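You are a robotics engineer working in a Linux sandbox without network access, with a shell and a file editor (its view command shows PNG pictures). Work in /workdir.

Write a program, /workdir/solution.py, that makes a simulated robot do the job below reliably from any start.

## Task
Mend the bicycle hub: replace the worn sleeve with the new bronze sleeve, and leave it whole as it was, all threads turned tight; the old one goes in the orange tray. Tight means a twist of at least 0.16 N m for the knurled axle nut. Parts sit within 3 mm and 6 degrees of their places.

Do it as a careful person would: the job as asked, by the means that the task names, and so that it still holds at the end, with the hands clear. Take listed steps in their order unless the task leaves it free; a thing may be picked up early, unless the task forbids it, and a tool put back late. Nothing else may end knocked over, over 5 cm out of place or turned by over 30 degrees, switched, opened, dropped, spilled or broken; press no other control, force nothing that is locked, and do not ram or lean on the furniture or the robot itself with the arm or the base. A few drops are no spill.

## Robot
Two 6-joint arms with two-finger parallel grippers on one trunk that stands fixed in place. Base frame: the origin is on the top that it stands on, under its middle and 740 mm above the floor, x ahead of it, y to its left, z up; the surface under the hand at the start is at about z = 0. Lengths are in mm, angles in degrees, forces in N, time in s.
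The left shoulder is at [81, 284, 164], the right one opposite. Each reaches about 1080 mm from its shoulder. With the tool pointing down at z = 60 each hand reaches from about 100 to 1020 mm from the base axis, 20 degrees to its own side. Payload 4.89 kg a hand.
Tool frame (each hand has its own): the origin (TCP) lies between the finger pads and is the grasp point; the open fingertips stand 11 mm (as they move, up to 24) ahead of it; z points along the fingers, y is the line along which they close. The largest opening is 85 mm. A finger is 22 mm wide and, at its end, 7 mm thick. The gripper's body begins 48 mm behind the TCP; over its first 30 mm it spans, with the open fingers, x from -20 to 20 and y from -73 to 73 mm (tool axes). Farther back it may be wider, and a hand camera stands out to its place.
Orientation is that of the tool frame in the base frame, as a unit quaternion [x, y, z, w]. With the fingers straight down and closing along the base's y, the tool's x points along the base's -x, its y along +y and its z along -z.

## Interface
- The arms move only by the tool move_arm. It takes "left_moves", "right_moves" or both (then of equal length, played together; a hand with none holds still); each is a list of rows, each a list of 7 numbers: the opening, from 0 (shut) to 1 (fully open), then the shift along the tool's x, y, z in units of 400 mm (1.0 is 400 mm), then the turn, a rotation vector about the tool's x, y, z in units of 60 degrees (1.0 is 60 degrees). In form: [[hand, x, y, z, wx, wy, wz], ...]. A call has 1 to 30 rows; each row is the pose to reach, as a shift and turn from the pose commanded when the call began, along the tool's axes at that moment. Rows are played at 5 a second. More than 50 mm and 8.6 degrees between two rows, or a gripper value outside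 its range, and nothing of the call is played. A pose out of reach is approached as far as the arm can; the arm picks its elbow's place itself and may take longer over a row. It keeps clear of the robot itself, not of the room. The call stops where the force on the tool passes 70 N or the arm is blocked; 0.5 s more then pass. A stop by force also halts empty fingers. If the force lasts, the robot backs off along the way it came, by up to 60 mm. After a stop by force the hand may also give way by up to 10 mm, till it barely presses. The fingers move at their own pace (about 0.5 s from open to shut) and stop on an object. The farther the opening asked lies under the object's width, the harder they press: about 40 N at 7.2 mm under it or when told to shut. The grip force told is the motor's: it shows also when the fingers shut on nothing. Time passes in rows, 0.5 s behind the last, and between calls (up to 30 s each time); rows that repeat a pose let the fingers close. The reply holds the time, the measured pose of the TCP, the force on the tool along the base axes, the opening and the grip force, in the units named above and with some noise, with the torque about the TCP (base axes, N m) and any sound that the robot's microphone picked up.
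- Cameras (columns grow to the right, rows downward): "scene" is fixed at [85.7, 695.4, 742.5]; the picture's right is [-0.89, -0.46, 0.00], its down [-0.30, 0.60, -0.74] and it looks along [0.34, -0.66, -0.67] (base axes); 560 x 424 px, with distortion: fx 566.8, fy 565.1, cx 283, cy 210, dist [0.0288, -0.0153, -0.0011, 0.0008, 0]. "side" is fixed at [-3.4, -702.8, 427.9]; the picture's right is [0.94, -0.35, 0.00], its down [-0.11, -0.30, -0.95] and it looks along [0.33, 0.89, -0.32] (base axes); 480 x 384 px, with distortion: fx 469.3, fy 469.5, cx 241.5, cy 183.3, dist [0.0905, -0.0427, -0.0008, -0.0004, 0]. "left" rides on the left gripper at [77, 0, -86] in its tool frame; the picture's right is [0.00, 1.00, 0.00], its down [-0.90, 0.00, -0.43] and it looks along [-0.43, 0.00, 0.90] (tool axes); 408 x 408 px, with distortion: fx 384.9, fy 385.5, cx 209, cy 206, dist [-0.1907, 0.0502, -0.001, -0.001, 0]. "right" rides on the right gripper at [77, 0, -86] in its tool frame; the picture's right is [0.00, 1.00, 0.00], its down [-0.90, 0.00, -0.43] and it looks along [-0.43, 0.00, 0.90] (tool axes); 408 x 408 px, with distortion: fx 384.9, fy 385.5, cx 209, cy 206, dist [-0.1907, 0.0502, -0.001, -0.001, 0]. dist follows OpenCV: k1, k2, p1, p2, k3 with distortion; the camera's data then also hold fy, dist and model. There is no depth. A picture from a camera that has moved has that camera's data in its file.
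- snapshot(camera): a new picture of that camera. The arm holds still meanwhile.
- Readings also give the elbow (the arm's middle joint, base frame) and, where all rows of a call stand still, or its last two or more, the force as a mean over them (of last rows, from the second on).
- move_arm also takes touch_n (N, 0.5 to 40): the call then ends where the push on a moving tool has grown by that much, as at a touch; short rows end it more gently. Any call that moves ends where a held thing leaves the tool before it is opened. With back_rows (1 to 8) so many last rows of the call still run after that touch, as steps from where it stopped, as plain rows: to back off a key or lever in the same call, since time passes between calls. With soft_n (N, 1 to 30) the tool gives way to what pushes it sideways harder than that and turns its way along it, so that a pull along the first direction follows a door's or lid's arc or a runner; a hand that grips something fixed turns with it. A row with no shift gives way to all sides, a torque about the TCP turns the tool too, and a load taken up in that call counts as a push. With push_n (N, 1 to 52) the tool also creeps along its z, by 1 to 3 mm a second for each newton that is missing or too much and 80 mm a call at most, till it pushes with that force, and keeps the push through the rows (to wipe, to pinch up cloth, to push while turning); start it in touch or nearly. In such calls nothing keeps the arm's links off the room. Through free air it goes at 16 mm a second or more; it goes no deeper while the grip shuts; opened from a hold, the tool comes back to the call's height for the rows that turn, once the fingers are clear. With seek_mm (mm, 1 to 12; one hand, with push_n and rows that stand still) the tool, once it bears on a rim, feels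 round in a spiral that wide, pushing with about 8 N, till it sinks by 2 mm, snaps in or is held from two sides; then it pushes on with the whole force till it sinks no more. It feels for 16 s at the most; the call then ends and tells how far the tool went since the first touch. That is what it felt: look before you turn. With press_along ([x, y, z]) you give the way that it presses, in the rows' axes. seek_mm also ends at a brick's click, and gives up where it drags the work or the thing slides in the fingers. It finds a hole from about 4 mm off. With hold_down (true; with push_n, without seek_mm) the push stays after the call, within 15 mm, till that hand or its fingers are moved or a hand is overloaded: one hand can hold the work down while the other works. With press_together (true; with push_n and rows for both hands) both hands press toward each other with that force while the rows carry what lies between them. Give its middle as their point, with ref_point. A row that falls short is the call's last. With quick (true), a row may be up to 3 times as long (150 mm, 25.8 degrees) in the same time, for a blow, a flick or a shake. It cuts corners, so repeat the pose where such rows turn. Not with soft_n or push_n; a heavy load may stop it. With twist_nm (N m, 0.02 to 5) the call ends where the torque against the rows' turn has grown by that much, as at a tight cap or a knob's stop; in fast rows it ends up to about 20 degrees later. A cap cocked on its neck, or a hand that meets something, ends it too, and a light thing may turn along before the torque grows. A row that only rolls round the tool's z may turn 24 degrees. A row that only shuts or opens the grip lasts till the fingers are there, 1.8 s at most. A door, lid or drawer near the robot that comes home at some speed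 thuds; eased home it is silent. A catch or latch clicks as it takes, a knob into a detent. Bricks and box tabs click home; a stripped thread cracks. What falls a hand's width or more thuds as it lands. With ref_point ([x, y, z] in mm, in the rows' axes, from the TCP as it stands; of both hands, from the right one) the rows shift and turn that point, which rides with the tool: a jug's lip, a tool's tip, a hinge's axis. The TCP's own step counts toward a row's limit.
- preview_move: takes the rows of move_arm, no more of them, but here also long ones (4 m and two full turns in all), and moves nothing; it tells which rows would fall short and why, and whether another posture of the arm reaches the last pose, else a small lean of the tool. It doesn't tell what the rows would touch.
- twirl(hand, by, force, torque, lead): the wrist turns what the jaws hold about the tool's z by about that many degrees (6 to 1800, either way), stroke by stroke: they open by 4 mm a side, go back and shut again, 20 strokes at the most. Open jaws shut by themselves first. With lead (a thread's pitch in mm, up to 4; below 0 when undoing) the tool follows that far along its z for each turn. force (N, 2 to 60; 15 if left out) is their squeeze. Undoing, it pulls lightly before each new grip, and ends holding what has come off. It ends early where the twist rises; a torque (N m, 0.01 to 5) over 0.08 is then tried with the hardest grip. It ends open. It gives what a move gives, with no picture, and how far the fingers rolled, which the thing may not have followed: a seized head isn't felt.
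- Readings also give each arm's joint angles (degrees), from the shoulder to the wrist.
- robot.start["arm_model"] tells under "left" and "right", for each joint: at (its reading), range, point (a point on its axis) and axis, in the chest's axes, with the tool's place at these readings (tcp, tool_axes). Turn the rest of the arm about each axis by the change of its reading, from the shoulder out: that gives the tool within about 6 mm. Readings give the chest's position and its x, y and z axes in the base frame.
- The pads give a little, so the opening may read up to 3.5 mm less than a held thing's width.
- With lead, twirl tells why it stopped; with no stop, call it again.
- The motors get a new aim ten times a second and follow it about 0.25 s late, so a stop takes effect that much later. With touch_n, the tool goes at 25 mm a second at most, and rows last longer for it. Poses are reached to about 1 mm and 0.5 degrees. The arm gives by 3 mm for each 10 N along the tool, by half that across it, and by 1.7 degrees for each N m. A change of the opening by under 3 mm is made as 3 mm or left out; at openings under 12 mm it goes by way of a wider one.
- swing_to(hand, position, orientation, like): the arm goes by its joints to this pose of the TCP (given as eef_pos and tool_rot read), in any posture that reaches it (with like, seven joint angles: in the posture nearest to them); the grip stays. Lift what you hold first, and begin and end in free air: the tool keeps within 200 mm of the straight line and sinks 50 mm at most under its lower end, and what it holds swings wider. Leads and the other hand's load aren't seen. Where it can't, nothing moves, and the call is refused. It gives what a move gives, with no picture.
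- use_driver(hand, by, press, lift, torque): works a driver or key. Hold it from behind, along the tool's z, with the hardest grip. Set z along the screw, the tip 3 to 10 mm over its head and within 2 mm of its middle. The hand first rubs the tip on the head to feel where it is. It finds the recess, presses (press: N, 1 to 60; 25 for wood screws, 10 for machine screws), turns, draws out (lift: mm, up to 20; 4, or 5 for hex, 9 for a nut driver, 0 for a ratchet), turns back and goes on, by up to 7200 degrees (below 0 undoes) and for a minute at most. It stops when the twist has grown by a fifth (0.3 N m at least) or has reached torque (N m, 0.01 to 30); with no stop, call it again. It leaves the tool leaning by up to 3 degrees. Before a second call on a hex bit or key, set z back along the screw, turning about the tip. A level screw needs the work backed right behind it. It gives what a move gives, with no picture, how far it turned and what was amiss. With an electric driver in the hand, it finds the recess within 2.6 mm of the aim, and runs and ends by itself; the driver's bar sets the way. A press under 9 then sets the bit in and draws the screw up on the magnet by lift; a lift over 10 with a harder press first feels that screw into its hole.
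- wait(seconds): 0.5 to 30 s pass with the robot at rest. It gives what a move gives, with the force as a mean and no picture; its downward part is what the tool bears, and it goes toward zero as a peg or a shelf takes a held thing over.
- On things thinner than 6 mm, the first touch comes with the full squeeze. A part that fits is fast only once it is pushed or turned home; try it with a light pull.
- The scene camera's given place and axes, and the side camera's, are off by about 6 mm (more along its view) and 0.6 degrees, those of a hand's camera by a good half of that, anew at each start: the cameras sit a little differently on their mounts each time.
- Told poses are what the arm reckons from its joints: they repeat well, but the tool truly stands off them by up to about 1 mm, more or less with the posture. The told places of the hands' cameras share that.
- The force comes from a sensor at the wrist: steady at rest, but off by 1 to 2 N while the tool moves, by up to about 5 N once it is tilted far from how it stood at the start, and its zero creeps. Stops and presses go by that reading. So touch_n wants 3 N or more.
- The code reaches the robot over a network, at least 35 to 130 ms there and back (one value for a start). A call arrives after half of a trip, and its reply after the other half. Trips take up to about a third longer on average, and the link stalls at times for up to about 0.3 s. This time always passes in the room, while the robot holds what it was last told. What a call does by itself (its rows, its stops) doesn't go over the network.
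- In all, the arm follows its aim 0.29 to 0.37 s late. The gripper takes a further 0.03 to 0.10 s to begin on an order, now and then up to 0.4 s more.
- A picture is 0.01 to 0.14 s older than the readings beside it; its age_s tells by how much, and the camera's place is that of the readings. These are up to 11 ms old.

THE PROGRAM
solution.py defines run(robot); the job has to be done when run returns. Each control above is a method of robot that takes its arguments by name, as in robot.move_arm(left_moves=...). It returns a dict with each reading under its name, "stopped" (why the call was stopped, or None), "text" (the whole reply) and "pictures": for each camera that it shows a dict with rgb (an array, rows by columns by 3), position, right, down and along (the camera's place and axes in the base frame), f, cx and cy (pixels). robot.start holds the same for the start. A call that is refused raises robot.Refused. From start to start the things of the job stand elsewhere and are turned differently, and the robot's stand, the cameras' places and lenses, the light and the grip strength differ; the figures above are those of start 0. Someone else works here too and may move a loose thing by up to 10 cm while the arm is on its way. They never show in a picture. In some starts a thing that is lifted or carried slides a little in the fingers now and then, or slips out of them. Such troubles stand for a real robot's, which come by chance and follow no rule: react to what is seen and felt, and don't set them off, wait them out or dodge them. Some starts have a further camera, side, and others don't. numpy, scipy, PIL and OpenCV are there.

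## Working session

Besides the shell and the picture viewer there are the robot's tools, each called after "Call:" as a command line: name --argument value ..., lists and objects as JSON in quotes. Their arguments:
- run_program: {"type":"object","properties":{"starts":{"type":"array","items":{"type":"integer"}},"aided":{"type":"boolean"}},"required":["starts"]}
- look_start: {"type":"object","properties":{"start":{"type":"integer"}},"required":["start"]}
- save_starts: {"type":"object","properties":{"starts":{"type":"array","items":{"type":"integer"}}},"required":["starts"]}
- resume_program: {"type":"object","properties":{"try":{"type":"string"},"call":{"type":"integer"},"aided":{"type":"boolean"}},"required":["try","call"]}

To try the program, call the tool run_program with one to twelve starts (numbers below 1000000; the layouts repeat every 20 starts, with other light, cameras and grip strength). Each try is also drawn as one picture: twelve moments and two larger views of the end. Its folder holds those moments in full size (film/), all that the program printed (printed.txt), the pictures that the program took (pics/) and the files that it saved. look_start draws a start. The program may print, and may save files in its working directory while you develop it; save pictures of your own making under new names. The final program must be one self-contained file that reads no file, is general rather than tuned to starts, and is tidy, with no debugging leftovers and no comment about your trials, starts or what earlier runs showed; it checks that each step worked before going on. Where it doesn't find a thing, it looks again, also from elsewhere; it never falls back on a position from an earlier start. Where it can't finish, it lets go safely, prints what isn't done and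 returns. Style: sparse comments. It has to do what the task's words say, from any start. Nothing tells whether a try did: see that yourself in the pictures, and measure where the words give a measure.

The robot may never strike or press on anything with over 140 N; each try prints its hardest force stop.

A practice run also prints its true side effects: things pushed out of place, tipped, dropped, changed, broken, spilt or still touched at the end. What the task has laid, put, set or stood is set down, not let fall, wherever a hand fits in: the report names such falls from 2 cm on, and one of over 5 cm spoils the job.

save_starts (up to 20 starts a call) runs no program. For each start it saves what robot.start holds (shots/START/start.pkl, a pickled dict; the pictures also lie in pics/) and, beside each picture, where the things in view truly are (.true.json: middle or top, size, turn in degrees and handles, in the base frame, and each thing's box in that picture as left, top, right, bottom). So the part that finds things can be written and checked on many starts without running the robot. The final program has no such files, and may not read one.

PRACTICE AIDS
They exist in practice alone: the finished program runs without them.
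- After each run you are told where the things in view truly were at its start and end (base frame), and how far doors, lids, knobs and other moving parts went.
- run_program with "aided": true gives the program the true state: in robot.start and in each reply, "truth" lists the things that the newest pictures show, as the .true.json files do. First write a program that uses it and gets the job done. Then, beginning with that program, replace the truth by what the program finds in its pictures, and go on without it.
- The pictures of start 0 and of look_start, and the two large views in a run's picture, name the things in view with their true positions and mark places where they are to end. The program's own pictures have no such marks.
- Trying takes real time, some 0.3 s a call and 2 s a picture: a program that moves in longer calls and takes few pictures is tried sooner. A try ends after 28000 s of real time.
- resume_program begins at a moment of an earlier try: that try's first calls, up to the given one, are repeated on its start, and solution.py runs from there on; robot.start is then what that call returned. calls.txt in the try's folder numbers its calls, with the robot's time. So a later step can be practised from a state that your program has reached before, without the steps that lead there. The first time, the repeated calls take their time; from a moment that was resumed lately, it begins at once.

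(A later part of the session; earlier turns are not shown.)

View /workdir/tmp/a.png

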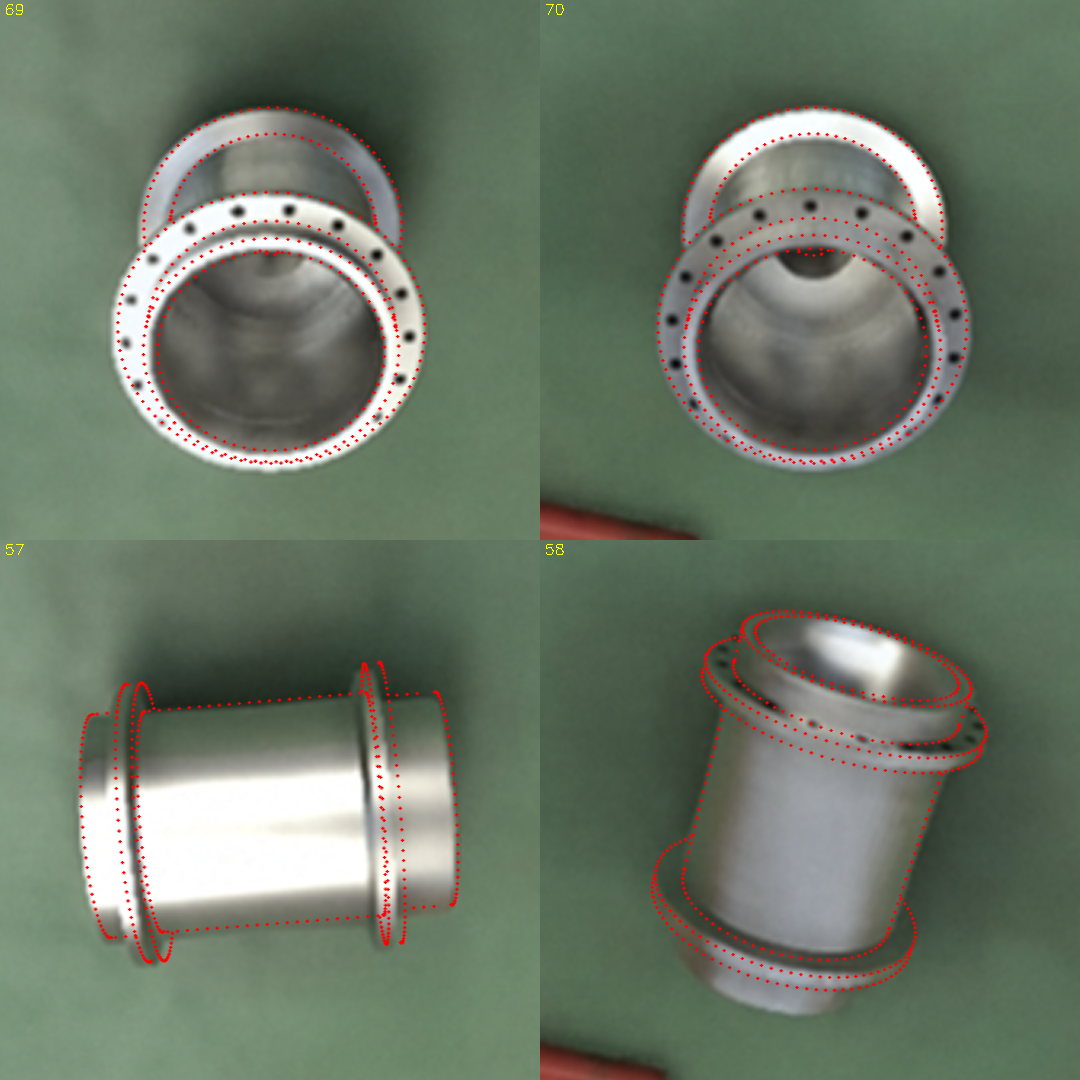

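```bash
cd /workdir && wc -l src/* && cat src/a_head.py src/b_arm.py src/c_shape.py
```

```text
   76 src/a_head.py
  111 src/b_arm.py
  105 src/c_shape.py
  141 src/d_view.py
   78 src/e_find.py
  193 src/f_bench.py
  686 src/g_job.py
    2 src/k_const.py
  144 src/z_dev.py
 1536 total
"""Replace the worn sleeve of a bicycle hub, working with the left arm and its hand camera."""
from collections import namedtuple
from functools import lru_cache

import cv2
import numpy as np
from scipy.optimize import least_squares
from scipy.spatial.transform import Rotation as Rot

norm = np.linalg.norm
X, Y, Z = np.eye(3)
DOWN = Rot.from_quat([0, 1, 0, 0])
CAMERA_AT = np.array([77.0, 0.0, -86.0])
CAMERA_ALONG = np.array([-0.432, 0.0, 0.902])
WRIST = 242.0
WRIST_OFFSET = 134.0
AXLE_TOP = 149.0
PITCH = 1.5
TIGHT = 0.24
FULLY_TIGHT = 0.36
EDGE_FLOOR = 0.012


class GiveUp(Exception):
    pass


class Slipped(Exception):
    pass


class Blocked(Exception):
    pass


def unit(v):
    return np.asarray(v, float) / max(norm(v), 1e-15)


def at(xy, z):
    return np.array([xy[0], xy[1], z], float)


def turn(vector):
    return Rot.from_rotvec(vector, degrees=True)


def wrap(angle):
    return (angle + 180.0) % 360.0 - 180.0


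def heading(angle):
    return np.array([np.cos(np.radians(angle)), np.sin(np.radians(angle)), 0.0])


def bearing(v):
    return np.degrees(np.arctan2(v[1], v[0]))


def angle_between(a, b):
    return np.degrees(np.arctan2(norm(np.cross(a, b)), np.dot(a, b)))


def swing(a, b):
    """Rotation vector of the shortest turn from direction a to direction b."""
    return unit(np.cross(a, b)) * angle_between(a, b)


def orient(yaw, lean=(0, 0, 0)):
    return turn(lean) * turn(Z * yaw) * DOWN


def yaw_and_lean(rot):
    lean = swing(-Z, rot.apply(Z))
    return (turn(-lean) * rot * DOWN.inv()).as_rotvec(degrees=True)[2], lean


class Arm:
    """One arm, moved in base coordinates. pos and rot are commanded; tcp and tool are measured."""

    def __init__(self, robot, side):
        self.robot, self.side = robot, side
        self.base = at(robot.start['arm_model'][side]['point'][0], 0)
        self.opening = 85.0
        self.read(robot.start)
        self.pos, self.rot = self.tcp, self.tool

    def read(self, reply):
        self.tcp = np.array(reply[self.side + '_eef_pos'], float)
        self.tool = Rot.from_quat(reply[self.side + '_tool_rot'])
        self.force = np.array(reply[self.side + '_force'], float)
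        self.twist = reply[self.side + '_ft_torque'][2]
        self.width = reply[self.side + '_gripper_width']
        self.wrist = reply[self.side + '_joint angles'][-1]
        self.stopped = reply['stopped']

    def rows(self, steps):
        rows = [[self.opening / 85, *(shift / 400), *(spin / 60)] for shift, spin in steps]
        return {self.side + '_moves': np.array(rows).tolist()}

    def steps(self, poses):
        back = self.rot.inv()
        return [(back.apply(p - self.pos), (back * r).as_rotvec(degrees=True)) for p, r in poses]

    def play(self, steps, **options):
        """Play (shift, turn) steps in tool axes; False if the call was stopped or fell short."""
        self.read(self.robot.move_arm(**self.rows(steps), **options))
        shift, spin = steps[-1]
        if self.stopped:
            fine = [(np.zeros(3), np.zeros(3))] + steps
            fine = np.array([np.concatenate(step) for step in fine])
            fine = np.concatenate([np.linspace(a, b, 40) for a, b in zip(fine, fine[1:])])
            miss = norm(self.pos + self.rot.apply(fine[:, :3]) - self.tcp, axis=1)
            miss += np.degrees((self.tool.inv() * self.rot * turn(fine[:, 3:])).magnitude())
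            shift, spin = np.split(fine[miss.argmin()], 2)
        self.pos, self.rot = self.pos + self.rot.apply(shift), self.rot * turn(spin)
        astray = norm(self.pos - self.tcp) > 2.5 + 0.35 * norm(self.force)
        if astray or 'push_n' in options:
            self.pos = self.tcp
        if np.degrees((self.tool.inv() * self.rot).magnitude()) > 3:
            self.rot, astray = self.tool, True
        return not (self.stopped or astray)

    def follow(self, poses, **options):
        return all(self.play(self.steps(poses[i:i + 20]), **options) for i in range(0, len(poses), 20))

    def line(self, pos, step=30.0, hold=0, **options):
        count = max(1, int(np.ceil(norm(pos - self.pos) / step)))
        points = [*np.linspace(self.pos, pos, count + 1)[1:]] + [pos] * hold
        return self.follow([(p, self.rot) for p in points], **options)

    def jaws(self, opening):
        self.opening = min(opening, 85.0)
        return self.line(self.pos)

    def roll(self, angle, lead=0.0, **options):
        """Turn about the tool's own axis, advancing by lead for each turn."""
        angles = np.linspace(0, angle, int(abs(angle) / 23.5) + 2)[1:]
        return self.play([(Z * lead * a / 360, Z * a) for a in angles], **options)

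    def revolve(self, centre, angle, lead, **options):
        """Turn clockwise about the upright line through centre, sinking by lead for each turn."""
        angles = np.linspace(0, angle, int(abs(angle) / 8.5) + 2)[1:]
        return self.follow([(centre + turn(-Z * a).apply(self.pos - centre) - Z * lead * a / 360, turn(-Z * a) * self.rot)
                            for a in angles], **options)

    def plane(self, pos, rot):
        """Heading of the vertical plane in which the arm stands for a tool pose."""
        wrist = (pos - rot.apply(Z) * WRIST - self.base)[:2]
        offset = np.degrees(np.arcsin(min(1.0, WRIST_OFFSET / norm(wrist))))
        return bearing(wrist) + offset * np.sign(self.base[1])

    def wrist_joints(self, pos, rot):
        """Points along the wrist for a tool pose, and the angle of its last joint."""
        across = heading(self.plane(pos, rot) + 90)
        link = unit(np.cross(across, rot.apply(Z)))
        centre = pos - rot.apply(Z) * WRIST
        points = [centre + link * a + across * b for a, b in ((0, 0), (50, 0), (100, 0), (100, 65), (100, 130))]
        return np.array(points), bearing(rot.inv().apply(link))

    def suits(self, pos, rot):
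        """A quick guess at whether a pose is comfortably in reach."""
        points, roll = self.wrist_joints(pos, rot)
        near, far = norm((points[2] - self.base)[:2]), norm(points[-1] - self.base - Z * 163)
        return abs(roll) < 160 and near > 175 and far < 800

    def arc(self, start, end, step=35.0):
        """Poses on a way that bends round the arm's own base and keeps the wrist roll in range."""
        ends = []
        for pos, rot in (start, end):
            out = pos - self.base
            plane, (yaw, lean) = self.plane(pos, rot), yaw_and_lean(rot)
            ends.append([norm(out[:2]), bearing(out), pos[2], plane + wrap(yaw - plane), *lean])
        span = np.diff(ends, axis=0)[0]
        length = norm([span[0], np.radians(span[1]) * max(ends[0][0], ends[1][0]), span[2]])
        count = int(max(length / step, (abs(span[3]) + norm(span[4:])) / 8.3)) + 1
        return [(self.base + heading(e[1]) * e[0] + Z * e[2], orient(e[3], e[4:]))
                for e in np.linspace(*ends, count + 1)[1:]]

    def reaches(self, poses):
        """Ask the robot whether it can go through these poses in turn."""
        way = self.arc((self.pos, self.rot), poses[0])[::-6][::-1] + poses[1:]
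        try:
            return 'short' not in self.robot.preview_move(**self.rows(self.steps(way)))['text']
        except self.robot.Refused:
            return False


def frame(axis):
    return turn(swing(Z, axis) if axis[2] > -0.9999 else X * 180).as_matrix()


def ring(radius, z, spacing):
    a = np.linspace(0, 2 * np.pi, int(2 * np.pi * radius / spacing) + 4, endpoint=False)
    return np.c_[radius * np.cos(a), radius * np.sin(a), np.full(len(a), z)]


def lattice(low, high, spacing):
    sides = [np.linspace(a, b, int(np.ceil(abs(b - a) / spacing)) + 1) for a, b in zip(low, high)]
    return np.stack(np.meshgrid(*sides), axis=-1).reshape(-1, 3)


class Shape:
    """A turned part: bands of (bottom, top, outer radius, bore radius) and marks of (height, radius).

    Its own axes have their origin at half its height. Teeth stand out from the widest band.
    """

    def __init__(self, bands, marks=(), teeth=0.0):
        bands = np.array(bands, float)
        self.height = bands[:, 1].max()
        self.bands = bands - [self.height / 2, self.height / 2, 0, 0]
        self.solid = self.bands.copy()
        self.solid[bands[:, 2].argmax(), 2] += teeth
        self.radius = self.solid[:, 2].max()
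        self.skin = np.concatenate([ring(r, z, 8) for low, high, r, _ in self.solid
                                    for z in np.linspace(low, high, int((high - low) / 12) + 2)])
        self.rims = [(z - self.height / 2, r, 1, -1) for z, r in marks]
        for band in self.bands:
            for end, face in ((0, -1), (1, 1)):
                shared = self.bands[self.bands[:, 1 - end] == band[end], 2:]
                for r, limit in ((band[2], -0.5 if band[1] - band[0] < 3.5 else -1), (band[3], 0)):
                    if r > 0 and r not in shared:
                        self.rims.append((band[end], r, face, limit))

    def depth(self, points, bands):
        r, z = norm(points[..., :2], axis=-1)[..., None], points[..., 2:]
        low, high, outer, bore = bands.T
        return np.minimum(np.minimum(z - low, high - z), np.minimum(outer - r, r - bore)).max(axis=-1)

    def distance(self, points, centre, axis):
        return -self.depth((points - centre) @ frame(axis), self.solid)

    def rest_height(self, axis):
        """How far the centre stands above the lowest point."""
        return (self.solid[:, 2:3] * norm(axis[:2]) - self.solid[:, :2] * axis[2]).max()

    def outline(self, eye, spacing):
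        """Points and tangents of the edges that are seen from eye."""
        points = [ring(r, z, spacing) for z, r, face, limit in self.rims if face * unit(eye - Z * z)[2] >= limit]
        tangents = [np.cross(Z, p) / norm(p[0, :2]) for p in points]
        for low, high, r, _ in self.bands:
            if norm(eye[:2]) > r + 1 and high - low > 3.5:
                z = np.arange(low + spacing / 2, high, spacing)
                for side in (1, -1):
                    edge = heading(bearing(eye) + side * np.degrees(np.arccos(r / norm(eye[:2]))))
                    points.append(edge * r + np.outer(z, Z))
                    tangents.append(np.tile(Z, (len(z), 1)))
        points, tangents = np.concatenate(points), np.concatenate(tangents)
        rays = (eye - points) / norm(eye - points, axis=1)[:, None]
        way = points[:, None] + rays[:, None] * np.arange(0.9, self.height + self.radius, 2.0)[:, None]
        seen = self.depth(way, self.bands).max(axis=1) < 0.15
        return points[seen], tangents[seen]


class Part:
    """A loose part. seat: height of its foot on the hub. width, above: its grip along the axis, with the
    TCP that far above its foot. waist: (height, half length, diameter) of the band for other grips."""

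    def __init__(self, name, shape, seat, width, above, waist, two_way=False, hues=None):
        self.name, self.shape, self.width, self.two_way, self.hues = name, shape, width, two_way, hues
        self.home = seat + shape.height / 2
        self.above = above - shape.height / 2
        self.waist = (waist[0] - shape.height / 2, *waist[1:])
        self.centre, self.axis = None, Z

    @property
    def tilt(self):
        return angle_between(self.axis, Z)


def make_parts():
    nut = Shape([(0, 4, 10.4, 5.1), (4, 15, 13.45, 5.1)])
    sprocket = Shape([(0, 4.5, 16.9, 5.3), (4.5, 7.5, 30.4, 5.3), (7.5, 20, 14.5, 5.3)], teeth=3.6)
    bearing = Shape([(0, 12, 15.5, 5.5)], [(z, r) for z in (0, 12) for r in (8.6, 13.1)])
    shell = Shape([(0, 7.5, 22.5, 20), (7.5, 10.5, 27.9, 20), (10.5, 54.7, 22.2, 20), (54.7, 57.7, 27.9, 5.4),
                   (57.7, 65.3, 21.2, 5.4), (65.3, 68.3, 21.2, 17.5)])
    sleeve = Shape([(0, 36, 16.55, 8.7)], [(z, 16.55) for z in (9, 18, 27)])
    return (Part('axle nut', nut, 140, 27, 26, (9.5, 5.5, 27)),
            Part('sprocket', sprocket, 119, 29, 32.5, (6, 1.5, 67)),
            Part('bearing', bearing, 107, 31, 28.5, (6, 6, 31), two_way=True),
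            Part('hub shell', shell, 42, 42, 80.5, (32.5, 22, 44)),
            Part('worn sleeve', sleeve, 54, 33, 49.5, (18, 18, 33), two_way=True, hues=(8, 29)),
            Part('bronze sleeve', sleeve, 54, 33, 49.5, (18, 18, 33), two_way=True, hues=(29, 62)))


STACK = Shape([(0, 3, 27.9, 0), (3, 47.6, 22.2, 0), (47.6, 50.6, 27.9, 0), (50.6, 74, 21, 0), (74, 77, 30.3, 0),
               (77, 89.5, 14.6, 0), (94.5, 105.5, 13.45, 5.1)])
STACK_MIDDLE = 155 - STACK.height / 2

HOLDER_POST = Shape([(0, 10, 22.5, 0), (10, 20, 17.5, 0), (20, 26, 8.5, 0), (26, AXLE_TOP - 32, 5, 0)])
```

```bash
cd /workdir && cat src/d_view.py src/e_find.py src/f_bench.py
```

```text
class View:
    """A picture without its lens distortion, with its edge strength for each edge direction."""
    BINS = 12

    def __init__(self, picture, error, tool, tcp, width, holding):
        rgb, self.f = picture['rgb'], picture['f']
        self.centre = np.array(rgb.shape[1::-1]) * 0.56
        self.size = tuple(int(v) for v in self.centre * 2)
        lens = np.array([[self.f, 0, picture['cx']], [0, picture.get('fy', self.f), picture['cy']], [0, 0, 1]])
        flat = np.array([[self.f, 0, self.centre[0]], [0, self.f, self.centre[1]], [0, 0, 1]])
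        dist = np.array(picture.get('dist', [0] * 5), float)
        maps = cv2.initUndistortRectifyMap(lens, dist, None, flat, self.size, cv2.CV_32FC1)
        self.rgb = cv2.remap(rgb, *maps, cv2.INTER_CUBIC, borderMode=cv2.BORDER_REPLICATE)
        self.valid = cv2.erode(cv2.remap(np.ones(rgb.shape[:2], np.uint8), *maps, cv2.INTER_NEAREST),
                               np.ones((5, 5)), borderValue=0)
        axes = np.array([picture[key] for key in ('right', 'down', 'along')], float).T
        self.told = np.array(picture['position'], float), Rot.from_matrix(axes).as_matrix()
        self.correct(error)
        for corners in finger_boxes(width, holding):
            cv2.fillConvexPoly(self.valid, cv2.convexHull(np.int32(self.project(tcp + tool.apply(corners)))), 0)
        tone = cv2.GaussianBlur(np.log(self.rgb.astype(np.float32) + 25), (0, 0), 0.8)
        self.gx, self.gy = (cv2.Sobel(tone, cv2.CV_32F, *d, scale=1 / 8) for d in ((1, 0), (0, 1)))
        self.hsv = cv2.cvtColor(cv2.GaussianBlur(self.rgb, (0, 0), 1).astype(np.float32) / 255, cv2.COLOR_RGB2HSV)
        self.maps = {}

    def pose(self, error):
        eye, axes = self.told
        return eye + axes @ error[:3], axes @ turn(error[3:]).as_matrix()

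    def correct(self, error):
        self.eye, self.axes = self.pose(error)

    def project(self, points, pose=None):
        eye, axes = pose or (self.eye, self.axes)
        local = (points - eye) @ axes
        return local[..., :2] / np.maximum(local[..., 2:], 5) * self.f + self.centre

    def on_plane(self, pixels, z):
        rays = np.insert((np.asarray(pixels) - self.centre) / self.f, 2, 1, axis=-1) @ self.axes.T
        return self.eye + rays * (z - self.eye[2]) / np.minimum(rays[..., 2:], -1e-3)

    def scale(self, point):
        return self.f / max((point - self.eye) @ self.axes[:, 2], 20)

    def lookup(self, image, points):
        u, v = np.moveaxis(np.clip(np.round(self.project(points)), 0, np.subtract(self.size, 1)).astype(int), -1, 0)
        return image[v, u]

    def shows(self, points):
        return self.lookup(self.valid, points) > 0

    def evidence(self, slack):
        """Per edge direction and pixel: up to about 1 for an edge within slack pixels, below 0 for none."""
        if slack not in self.maps:
            layers = []
            for angle in np.arange(self.BINS) * np.pi / self.BINS:
                c, s = np.float32([np.cos(angle), np.sin(angle)])
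                edge = np.abs(self.gx * c + self.gy * s) - np.abs(self.gy * c - self.gx * s)
                edge = np.maximum(edge.max(axis=2), 0)
                edge = edge / (cv2.dilate(edge, np.ones((3, 3))) + EDGE_FLOOR)
                edge = cv2.dilate(edge, cv2.getStructuringElement(cv2.MORPH_ELLIPSE, (2 * slack + 1,) * 2))
                layers.append((edge * 1.7 - 0.55) * self.valid)
            self.maps[slack] = np.array(layers, np.float32)
        return self.maps[slack]

    def edges(self, shape, centre, axis, spacing):
        """The shape's visible edge points (from its centre), their normals in the picture, their lengths."""
        axes = frame(axis)
        points, tangents = shape.outline((self.eye - centre) @ axes, spacing)
        points = points @ axes.T
        along = self.project(centre + points + tangents @ axes.T * 0.5) - self.project(centre + points)
        length = norm(along, axis=1) + 1e-6
        return points, along[:, ::-1] * [1, -1] / length[:, None], length * 2 * spacing / self.scale(centre)

    def match(self, points, normals, reach):
        """The strongest edge across each point within reach pixels: its place and a weight."""
        pixels = self.project(points)
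        steps = np.arange(-reach - 0.5, reach + 0.75, 0.25)
        u, v = np.float32(np.moveaxis(pixels[:, None] + normals[:, None] * steps[:, None], -1, 0))
        gx, gy = (cv2.remap(g, u, v, cv2.INTER_CUBIC) for g in (self.gx, self.gy))
        nx, ny = normals.T[:, :, None, None]
        edge = norm(gx * nx + gy * ny, axis=2) - 0.5 * norm(gy * nx - gx * ny, axis=2)
        peak = (edge[:, 1:-1] >= edge[:, :-2]) & (edge[:, 1:-1] >= edge[:, 2:])
        edge = np.maximum(edge[:, 1:-1], 0) * peak
        edge = edge / (edge + 3 * EDGE_FLOOR) * np.exp(-0.5 * (steps[1:-1] / reach) ** 2)
        return pixels + normals * steps[1:-1][edge.argmax(axis=1), None], edge.max(axis=1) * self.shows(points)


def finger_boxes(width, holding):
    """Corners of boxes that cover what the fingers hide, in tool axes."""
    tip, inner = fingertip(width), max(width / 2 - (0 if holding else 2), 0)
    boxes = [(12, inner, inner + 10, tip - 40, tip + 1.5), (12, inner + 5, inner + 18, tip - 45, tip - 4),
             (17, min(inner, 24), inner + 30, -55, tip - 38)]
    return [np.array([(x, side * y, z) for x in (half, 6 if holding else -half) for y in (near, far)
                      for z in (back, front)]) for half, near, far, back, front in boxes for side in (1, -1)]


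def fingertip(width):
    return 24 - 57 + np.sqrt(57 ** 2 - (max(width - 12, 0) / 2) ** 2)


def scores(shape, views, centres, axis, slack):
    """Length (mm) of the shape's edges that the views confirm, less those they deny, for each centre."""
    middle, total = centres.mean(axis=0), np.zeros(len(centres))
    for view in views:
        pixels = int(round(slack * view.scale(middle)))
        points, normals, length = view.edges(shape, middle, axis, max(1.5, 2 * slack))
        layer = np.round(np.arctan2(normals[:, 1], normals[:, 0]) / np.pi * View.BINS).astype(int) % View.BINS
        local = np.float32((centres - view.eye) @ view.axes).T[:, :, None] + np.float32(points @ view.axes).T[:, None]
        zoom = view.f / np.maximum(local[2], 5)
        u, v = (np.clip(local[k] * zoom + np.float32(view.centre[k] + 0.5), 0, view.size[k] - 1).astype(np.int32)
                for k in (0, 1))
        total += view.evidence(pixels)[layer, v, u] @ length
    return total / len(views)


def align(shape, views, place, spread, reaches=(3, 2, 1.5)):
    """Fit the parameters of place(x) -> (centre, axis, camera error or None) to the edges in the views."""
    x = np.zeros(len(spread))
    for reach in reaches:
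        centre, axis, error = place(x)
        pairs = []
        for view in views:
            if error is not None:
                view.correct(error)
            points, normals, length = view.edges(shape, centre, axis, 1.5)
            if len(points):
                pixels, weight = view.match(centre + points, normals, reach)
                pairs.append((view, points, pixels, normals * (weight * np.sqrt(length / 1.5))[:, None]))

        def misfit(y, first=axis):
            centre, axis, error = place(y)
            spin = turn(swing(first, axis))
            return np.concatenate([y / spread] + [
                ((view.project(centre + spin.apply(points), None if error is None else view.pose(error))
                  - pixels) * normals).sum(axis=1) for view, points, pixels, normals in pairs])

        x = least_squares(misfit, x, x_scale=spread, loss='soft_l1', f_scale=0.4, max_nfev=12).x
    return x


Sighting = namedtuple('Sighting', 'score quality centre axis')


def sighting(shape, views, centre, axis):
    """quality is the score's share of the edge length; edges that are out of sight count for nothing."""
    score = scores(shape, views, centre[None], axis, 0.3)[0]
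    length = np.mean([view.edges(shape, centre, axis, 1.5)[2].sum() for view in views])
    return Sighting(score, score / length, centre, axis)


def best_places(shape, views, centres, axis, slack, tile=80.0):
    """The best of the centres in each tile of space."""
    tiles = np.unique(np.floor((centres - centres.min(axis=0)) / tile), axis=0, return_inverse=True)[1].ravel()
    for k in range(tiles.max() + 1):
        group = centres[tiles == k]
        score = scores(shape, views, group, axis, slack)
        yield Sighting(score.max(), 0, group[score.argmax()], axis)


def strongest(found):
    return max(found, key=lambda seen: seen.score, default=Sighting(-np.inf, 0, None, None))


def leaders(found, count, apart=6.0, turned=25.0):
    kept = []
    for one in sorted(found, key=lambda s: -s.score):
        if all(norm(one.centre - s.centre) > apart or angle_between(one.axis, s.axis) > turned for s in kept):
            kept.append(one)
        if len(kept) == count:
            break
    return kept


def polish(shape, views, centre, axis, reach, resting):
    """Fit a pose closely. A resting part keeps its height and its tilt."""
    around = np.array([reach, reach, 0 if resting else reach])
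    if resting:
        axes = [axis] if abs(axis[2]) > 0.99 else [turn(Z * a).apply(axis) for a in (-6, 0, 6)]
    else:
        axes = [axis] + [frame(axis) @ unit(Z + heading(a) * 0.16) for a in range(0, 360, 60)]
    centres = lattice(centre - around, centre + around, 1.0 if resting else 1.5)
    _, _, centre, axis = strongest(s for a in axes for s in best_places(shape, views, centres, a, 0.7))
    if resting:
        def place(x):
            return centre + at(x, 0), turn(Z * x[2]).apply(axis), None
        x = align(shape, views, place, np.array([2.0, 2, 5]))
    else:
        def place(x):
            return centre + x[:3], frame(axis) @ turn(at(x[3:], 0)).apply(Z), None
        x = align(shape, views, place, np.array([3.0, 3, 3, 8, 8]), (4, 3, 2, 1.5))
    return sighting(shape, views, *place(x)[:2])


def resting_axes(part, step):
    axes = [Z] if part.two_way else [Z, -Z]
    if part.shape.radius < 2 * part.shape.height * 0.8 or part.two_way:
        axes += [heading(a) for a in range(0, 180 if part.two_way else 360, step)]
    return axes


def any_axes(part):
    k = np.arange(110) + 0.5
    z, a = 1 - k / 55, np.radians(137.5 * k)
    axes = np.c_[np.sqrt(1 - z * z) * np.cos(a), np.sqrt(1 - z * z) * np.sin(a), z]
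    return axes[z > 0] if part.two_way else axes


def has_colour(part, views, seen):
    """Views along the axis are left out, because an end face may glare."""
    views = [view for view in views if 18 < angle_between(view.eye - seen.centre, seen.axis) < 162]
    if part.hues is None or not views:
        return True
    points = seen.centre + part.shape.skin * 0.8 @ frame(seen.axis).T
    hue, saturation, _ = np.concatenate([view.lookup(view.hsv, points[view.shows(points)]) for view in views]).T
    hue = hue[saturation > 0.36]
    return len(hue) > 0.3 * len(saturation) and part.hues[0] < np.median(hue) < part.hues[1]


Box = namedtuple('Box', 'centre yaw half')


def box_distance(points, box):
    beyond = np.abs((points - box.centre) @ turn(Z * box.yaw).as_matrix()) - box.half
    return norm(np.maximum(beyond, 0), axis=-1) + np.minimum(beyond.max(axis=-1), 0)


def is_green(hsv):
    return (hsv[..., 0] > 66) & (hsv[..., 0] < 175) & (hsv[..., 1] > 0.07)


def is_red(hsv):
    return (wrap(hsv[..., 0]) > -15) & (wrap(hsv[..., 0]) < 13) & (hsv[..., 1] > 0.25)


def is_orange(hsv):
    return (hsv[..., 0] > 12.5) & (hsv[..., 0] < 30) & (hsv[..., 1] > 0.45) & (hsv[..., 2] > 0.3)


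def rectangle(points):
    """Centre, heading of the short side, and (short, long) size of the rectangle round some points."""
    centre, size, yaw = cv2.minAreaRect(np.float32(points[:, :2]))
    return at(centre, 0), yaw + 90 * (size[0] > size[1]), np.sort(size)


class Bench:
    """What stands on the table, as far as it has been seen."""
    CELL = 4.0
    CELLS = np.stack(np.meshgrid(np.arange(-200, 900, CELL), np.arange(-700, 900, CELL), [0.0], indexing='ij'),
                     axis=-1)[:, :, 0]

    def __init__(self, parts, bases):
        self.parts, self.bases = parts, bases
        self.seen = np.zeros(self.CELLS.shape[:2], bool)
        self.green = self.seen.copy()
        self.hub = self.tray = self.leaflet = None
        self.holder, self.avoided = [], []

    def note_table(self, view):
        shown = view.shows(self.CELLS) & (norm(self.CELLS - view.eye, axis=-1) < 1.5 * view.eye[2])
        self.seen |= shown
        self.green |= shown & is_green(view.lookup(view.hsv, self.CELLS))

    def cell_values(self, image, points):
        index = np.round((points[:, :2] - self.CELLS[0, 0, :2]) / self.CELL).astype(int)
        return image[tuple(np.clip(index, 0, np.subtract(image.shape, 1)).T)]

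    def on_table(self, points):
        solid = cv2.morphologyEx(np.uint8(self.green), cv2.MORPH_OPEN, np.ones((9, 9)))
        inside = cv2.fillConvexPoly(np.zeros_like(solid), cv2.convexHull(cv2.findNonZero(solid)), 1)
        return self.cell_values(inside, points) > 0

    def hub_guesses(self, views):
        found = []
        for view in views:
            red = np.uint8(view.shows(self.CELLS) & is_red(view.lookup(view.hsv, self.CELLS)))
            red = cv2.blur(np.float32(red), (25, 25)) > 0.1
            centres = self.CELLS[red & view.shows(self.CELLS + Z * 155)] + Z * STACK_MIDDLE
            if len(centres):
                found += [polish(STACK, [view], s.centre, Z, 4, True)
                          for s in leaders(best_places(STACK, [view], centres, Z, 2.0, 50), 2)]
        return [at(s.centre, 0) for s in leaders(found, 3, apart=30) if s.quality > 0.2]

    def note_holder(self, views):
        cells = lattice(self.hub + [-100, -100, 10], self.hub + [100, 100, 10], 2)
        red = sum(view.shows(cells) & is_red(view.lookup(view.hsv, cells)) for view in views) > 1
        green = sum(view.shows(cells) & is_green(view.lookup(view.hsv, cells)) for view in views) > 0
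        plate = cells[red & ~green & (norm(cells - self.hub, axis=1) < 82)]
        yaw = (rectangle(plate)[1] + 90) % 180 - 90 if len(plate) > 200 else 0.0
        pieces = [((0, 0, 5), (45, 64, 5)), ((0, 0, 21), (22, 24, 11)), ((45, 0, 38), (25, 9, 5))]
        pieces += [((x, y, 13), (7, 7, 3)) for x in (-33, 33) for y in (-52, 52)]
        self.holder = [Box(self.hub + turn(Z * yaw).apply(centre), yaw, half) for centre, half in pieces]

    def note_tray(self, views):
        """Update the tray's place from the view that shows it best; False if none shows it whole."""
        found = []
        for view in views:
            orange = np.uint8(is_orange(view.hsv) & (view.valid > 0))
            for outline in cv2.findContours(orange, cv2.RETR_EXTERNAL, cv2.CHAIN_APPROX_SIMPLE)[0]:
                middle = view.on_plane(outline[:, 0].mean(axis=0), 28)
                scale = view.scale(middle)
                if cv2.contourArea(outline) < 6000 * scale ** 2:
                    continue
                blob = cv2.drawContours(np.zeros_like(orange), [outline], -1, 1, -1)
                disc = cv2.getStructuringElement(cv2.MORPH_ELLIPSE, (int(22 * scale) * 2 + 1,) * 2)
                pixels = cv2.findNonZero(cv2.morphologyEx(blob, cv2.MORPH_OPEN, disc))
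                if pixels is not None:
                    centre, yaw, size = rectangle(view.on_plane(pixels[:, 0], 28))
                    miss = np.abs(size - [110, 130]).sum() + angle_between(view.eye - centre, Z) / 4
                    found.append((miss, Box(centre + Z * 15, yaw, (57, 67, 15))))
        miss, tray = min(found, key=lambda item: item[0], default=(np.inf, None))
        if miss < 30:
            self.tray = tray
        return miss < 30

    def note_leaflet(self):
        """Fit the line of the leaflet's foot to the near edge of what hides the table beyond the hub."""
        self.leaflet = None
        hidden = self.seen & ~self.green & (self.distance(self.CELLS + Z * 2) > 10)
        hidden = cv2.morphologyEx(np.uint8(hidden), cv2.MORPH_OPEN, np.ones((3, 21))) > 0
        front = np.zeros_like(hidden)
        front[2:] = hidden[2:] & ~hidden[1:-1] & self.green[:-2]
        ahead = self.CELLS - self.hub
        points = self.CELLS[front & (ahead[..., 0] > 50) & (np.abs(ahead[..., 1]) < 430)]
        lines = []
        for yaw in np.arange(-40, 40.1, 1.0):
            depths = points @ heading(yaw)
            lines += [((np.abs(depths - d) < 4).sum(), yaw, d) for d in np.unique(np.round(depths / 2) * 2)]
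        if not lines:
            return False
        _, yaw, depth = max(lines)
        along = np.sort(points[np.abs(points @ heading(yaw) - depth) < 5] @ heading(yaw + 90))
        along = max(np.split(along, np.nonzero(np.diff(along) > 120)[0] + 1), key=len)
        low, high = min(along[0], along[-1] - 425), max(along[-1], along[0] + 425)
        foot = heading(yaw) * (depth - 10) + heading(yaw + 90) * (low + high) / 2
        self.leaflet = Box(foot + heading(yaw) * 100 + Z * 135, yaw, (100, (high - low) / 2 + 4, 135))
        return along[-1] - along[0] > 300

    def in_tray(self, point):
        return box_distance(at(point, 15), self.tray) < -12 and point[2] < 35

    def floor(self, points):
        """Height of the flat surface under each point."""
        flat = points * [1, 1, 0]
        height = 10.0 * (box_distance(flat + Z * 5, self.holder[0]) < 0)
        return height + 4.0 * (box_distance(flat + Z * 15, self.tray) < -4)

    def on_axle(self, part):
        return part.centre is not None and norm((part.centre - self.hub)[:2]) < 5 and part.tilt < 10

    def loose_distance(self, points, skip=()):
        return np.min([np.full(points.shape[:-1], np.inf)] + [
            part.shape.distance(points, part.centre, part.axis)
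            for part in self.parts if part.centre is not None and part not in skip], axis=0)

    def leaflet_distance(self, points):
        """Distance from the leaning leaflet, and from the wall behind the farthest thing seen on the table."""
        if self.leaflet is None:
            return np.full(points.shape[:-1], np.inf)
        depth = (points - self.leaflet.centre) @ heading(self.leaflet.yaw) + self.leaflet.half[0]
        wall = max(self.CELLS[self.green.any(axis=1), 0, 0].max(), self.leaflet.centre[0] + 130)
        leaflet = np.maximum(box_distance(points, self.leaflet), 0.45 * points[..., 2] - 0.89 * depth)
        return np.minimum(leaflet, wall - points[..., 0])

    def distance(self, points, skip=()):
        """Distance of points from everything but the table top and the parts to skip."""
        gaps = [self.loose_distance(points, skip), self.leaflet_distance(points)]
        gaps += [box_distance(points, box) for box in self.holder + self.avoided]
        gaps += [np.maximum(norm((points - base)[..., :2], axis=-1) - radius, points[..., 2] - height)
                 for base, radius, height in [(0, 58, 140)] + [(base, 80, 230) for base in self.bases]]
        if self.hub is not None:
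            gaps.append(HOLDER_POST.distance(points, self.hub + Z * (AXLE_TOP + 32) / 2, Z))
        if self.tray is not None:
            hollow = Box(self.tray.centre + Z * 89, self.tray.yaw, (45, 55, 100))
            gaps.append(np.maximum(box_distance(points, self.tray), -box_distance(points, hollow)))
        return np.min(gaps, axis=0)

    def free_spots(self, part):
        """Places on the table to set a part down, the best first."""
        spots = lattice(self.hub + [-200, -360, 0], self.hub + [320, 360, 0], 16)
        bare = cv2.distanceTransform(np.uint8(cv2.morphologyEx(np.uint8(self.green), cv2.MORPH_CLOSE,
                                                               np.ones((15, 15)))), cv2.DIST_L2, 5) * self.CELL
        room = np.minimum(self.distance(spots + Z * 5, [part]), self.cell_values(bare, spots)) - part.shape.radius
        room = np.minimum(room, norm(spots - self.bases[0], axis=1) - 235)
        room = np.minimum(room, norm(spots, axis=1) - 130)
        order = np.argsort(norm(spots - self.hub, axis=1) - 8 * np.minimum(room, 65))
        chosen = []
        for spot in spots[order][room[order] > 15]:
            if all(norm(spot - other) > 45 for other in chosen):
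                chosen.append(spot)
        return chosen[:12]


@lru_cache
def hand_model(width):
    """Spheres (x, y, z, radius) that stand for the gripper and its camera, in tool axes."""
    tip, y = fingertip(width), width / 2
    finger = np.concatenate([lattice((-11, y, tip - 37), (11, y, tip), 3.2),
                             lattice((-11, y + 7, tip - 37), (11, y + 7, tip), 8),
                             lattice((-9, y + 15, tip - 30), (9, y + 15, tip - 6), 9)])
    spheres = [np.insert(finger, 3, 0, axis=1)]
    for share in np.linspace(0, 1, 4):
        outer = (1 - share) * (y + 17) + share * 64
        z = (1 - share) * (tip - 38) - share * 58
        spheres.append(np.insert(lattice((-11, y * (1 - share) + 14, z), (11, outer, z), 12), 3, 9, axis=1))
    spheres.append(np.insert(lattice((-10, 0, -74), (10, 62, -60), 16), 3, 12, axis=1))
    spheres = np.concatenate(spheres)
    body = [(0, 0, -100, 44), (0, 0, -130, 44), (-42, 0, -105, 24), (50, 0, -105, 16), (83, 0, -99, 27),
            (0, 0, -170, 46), (0, 0, -205, 50)]
    return np.concatenate([spheres, spheres * [1, -1, 1, 1], body])
```

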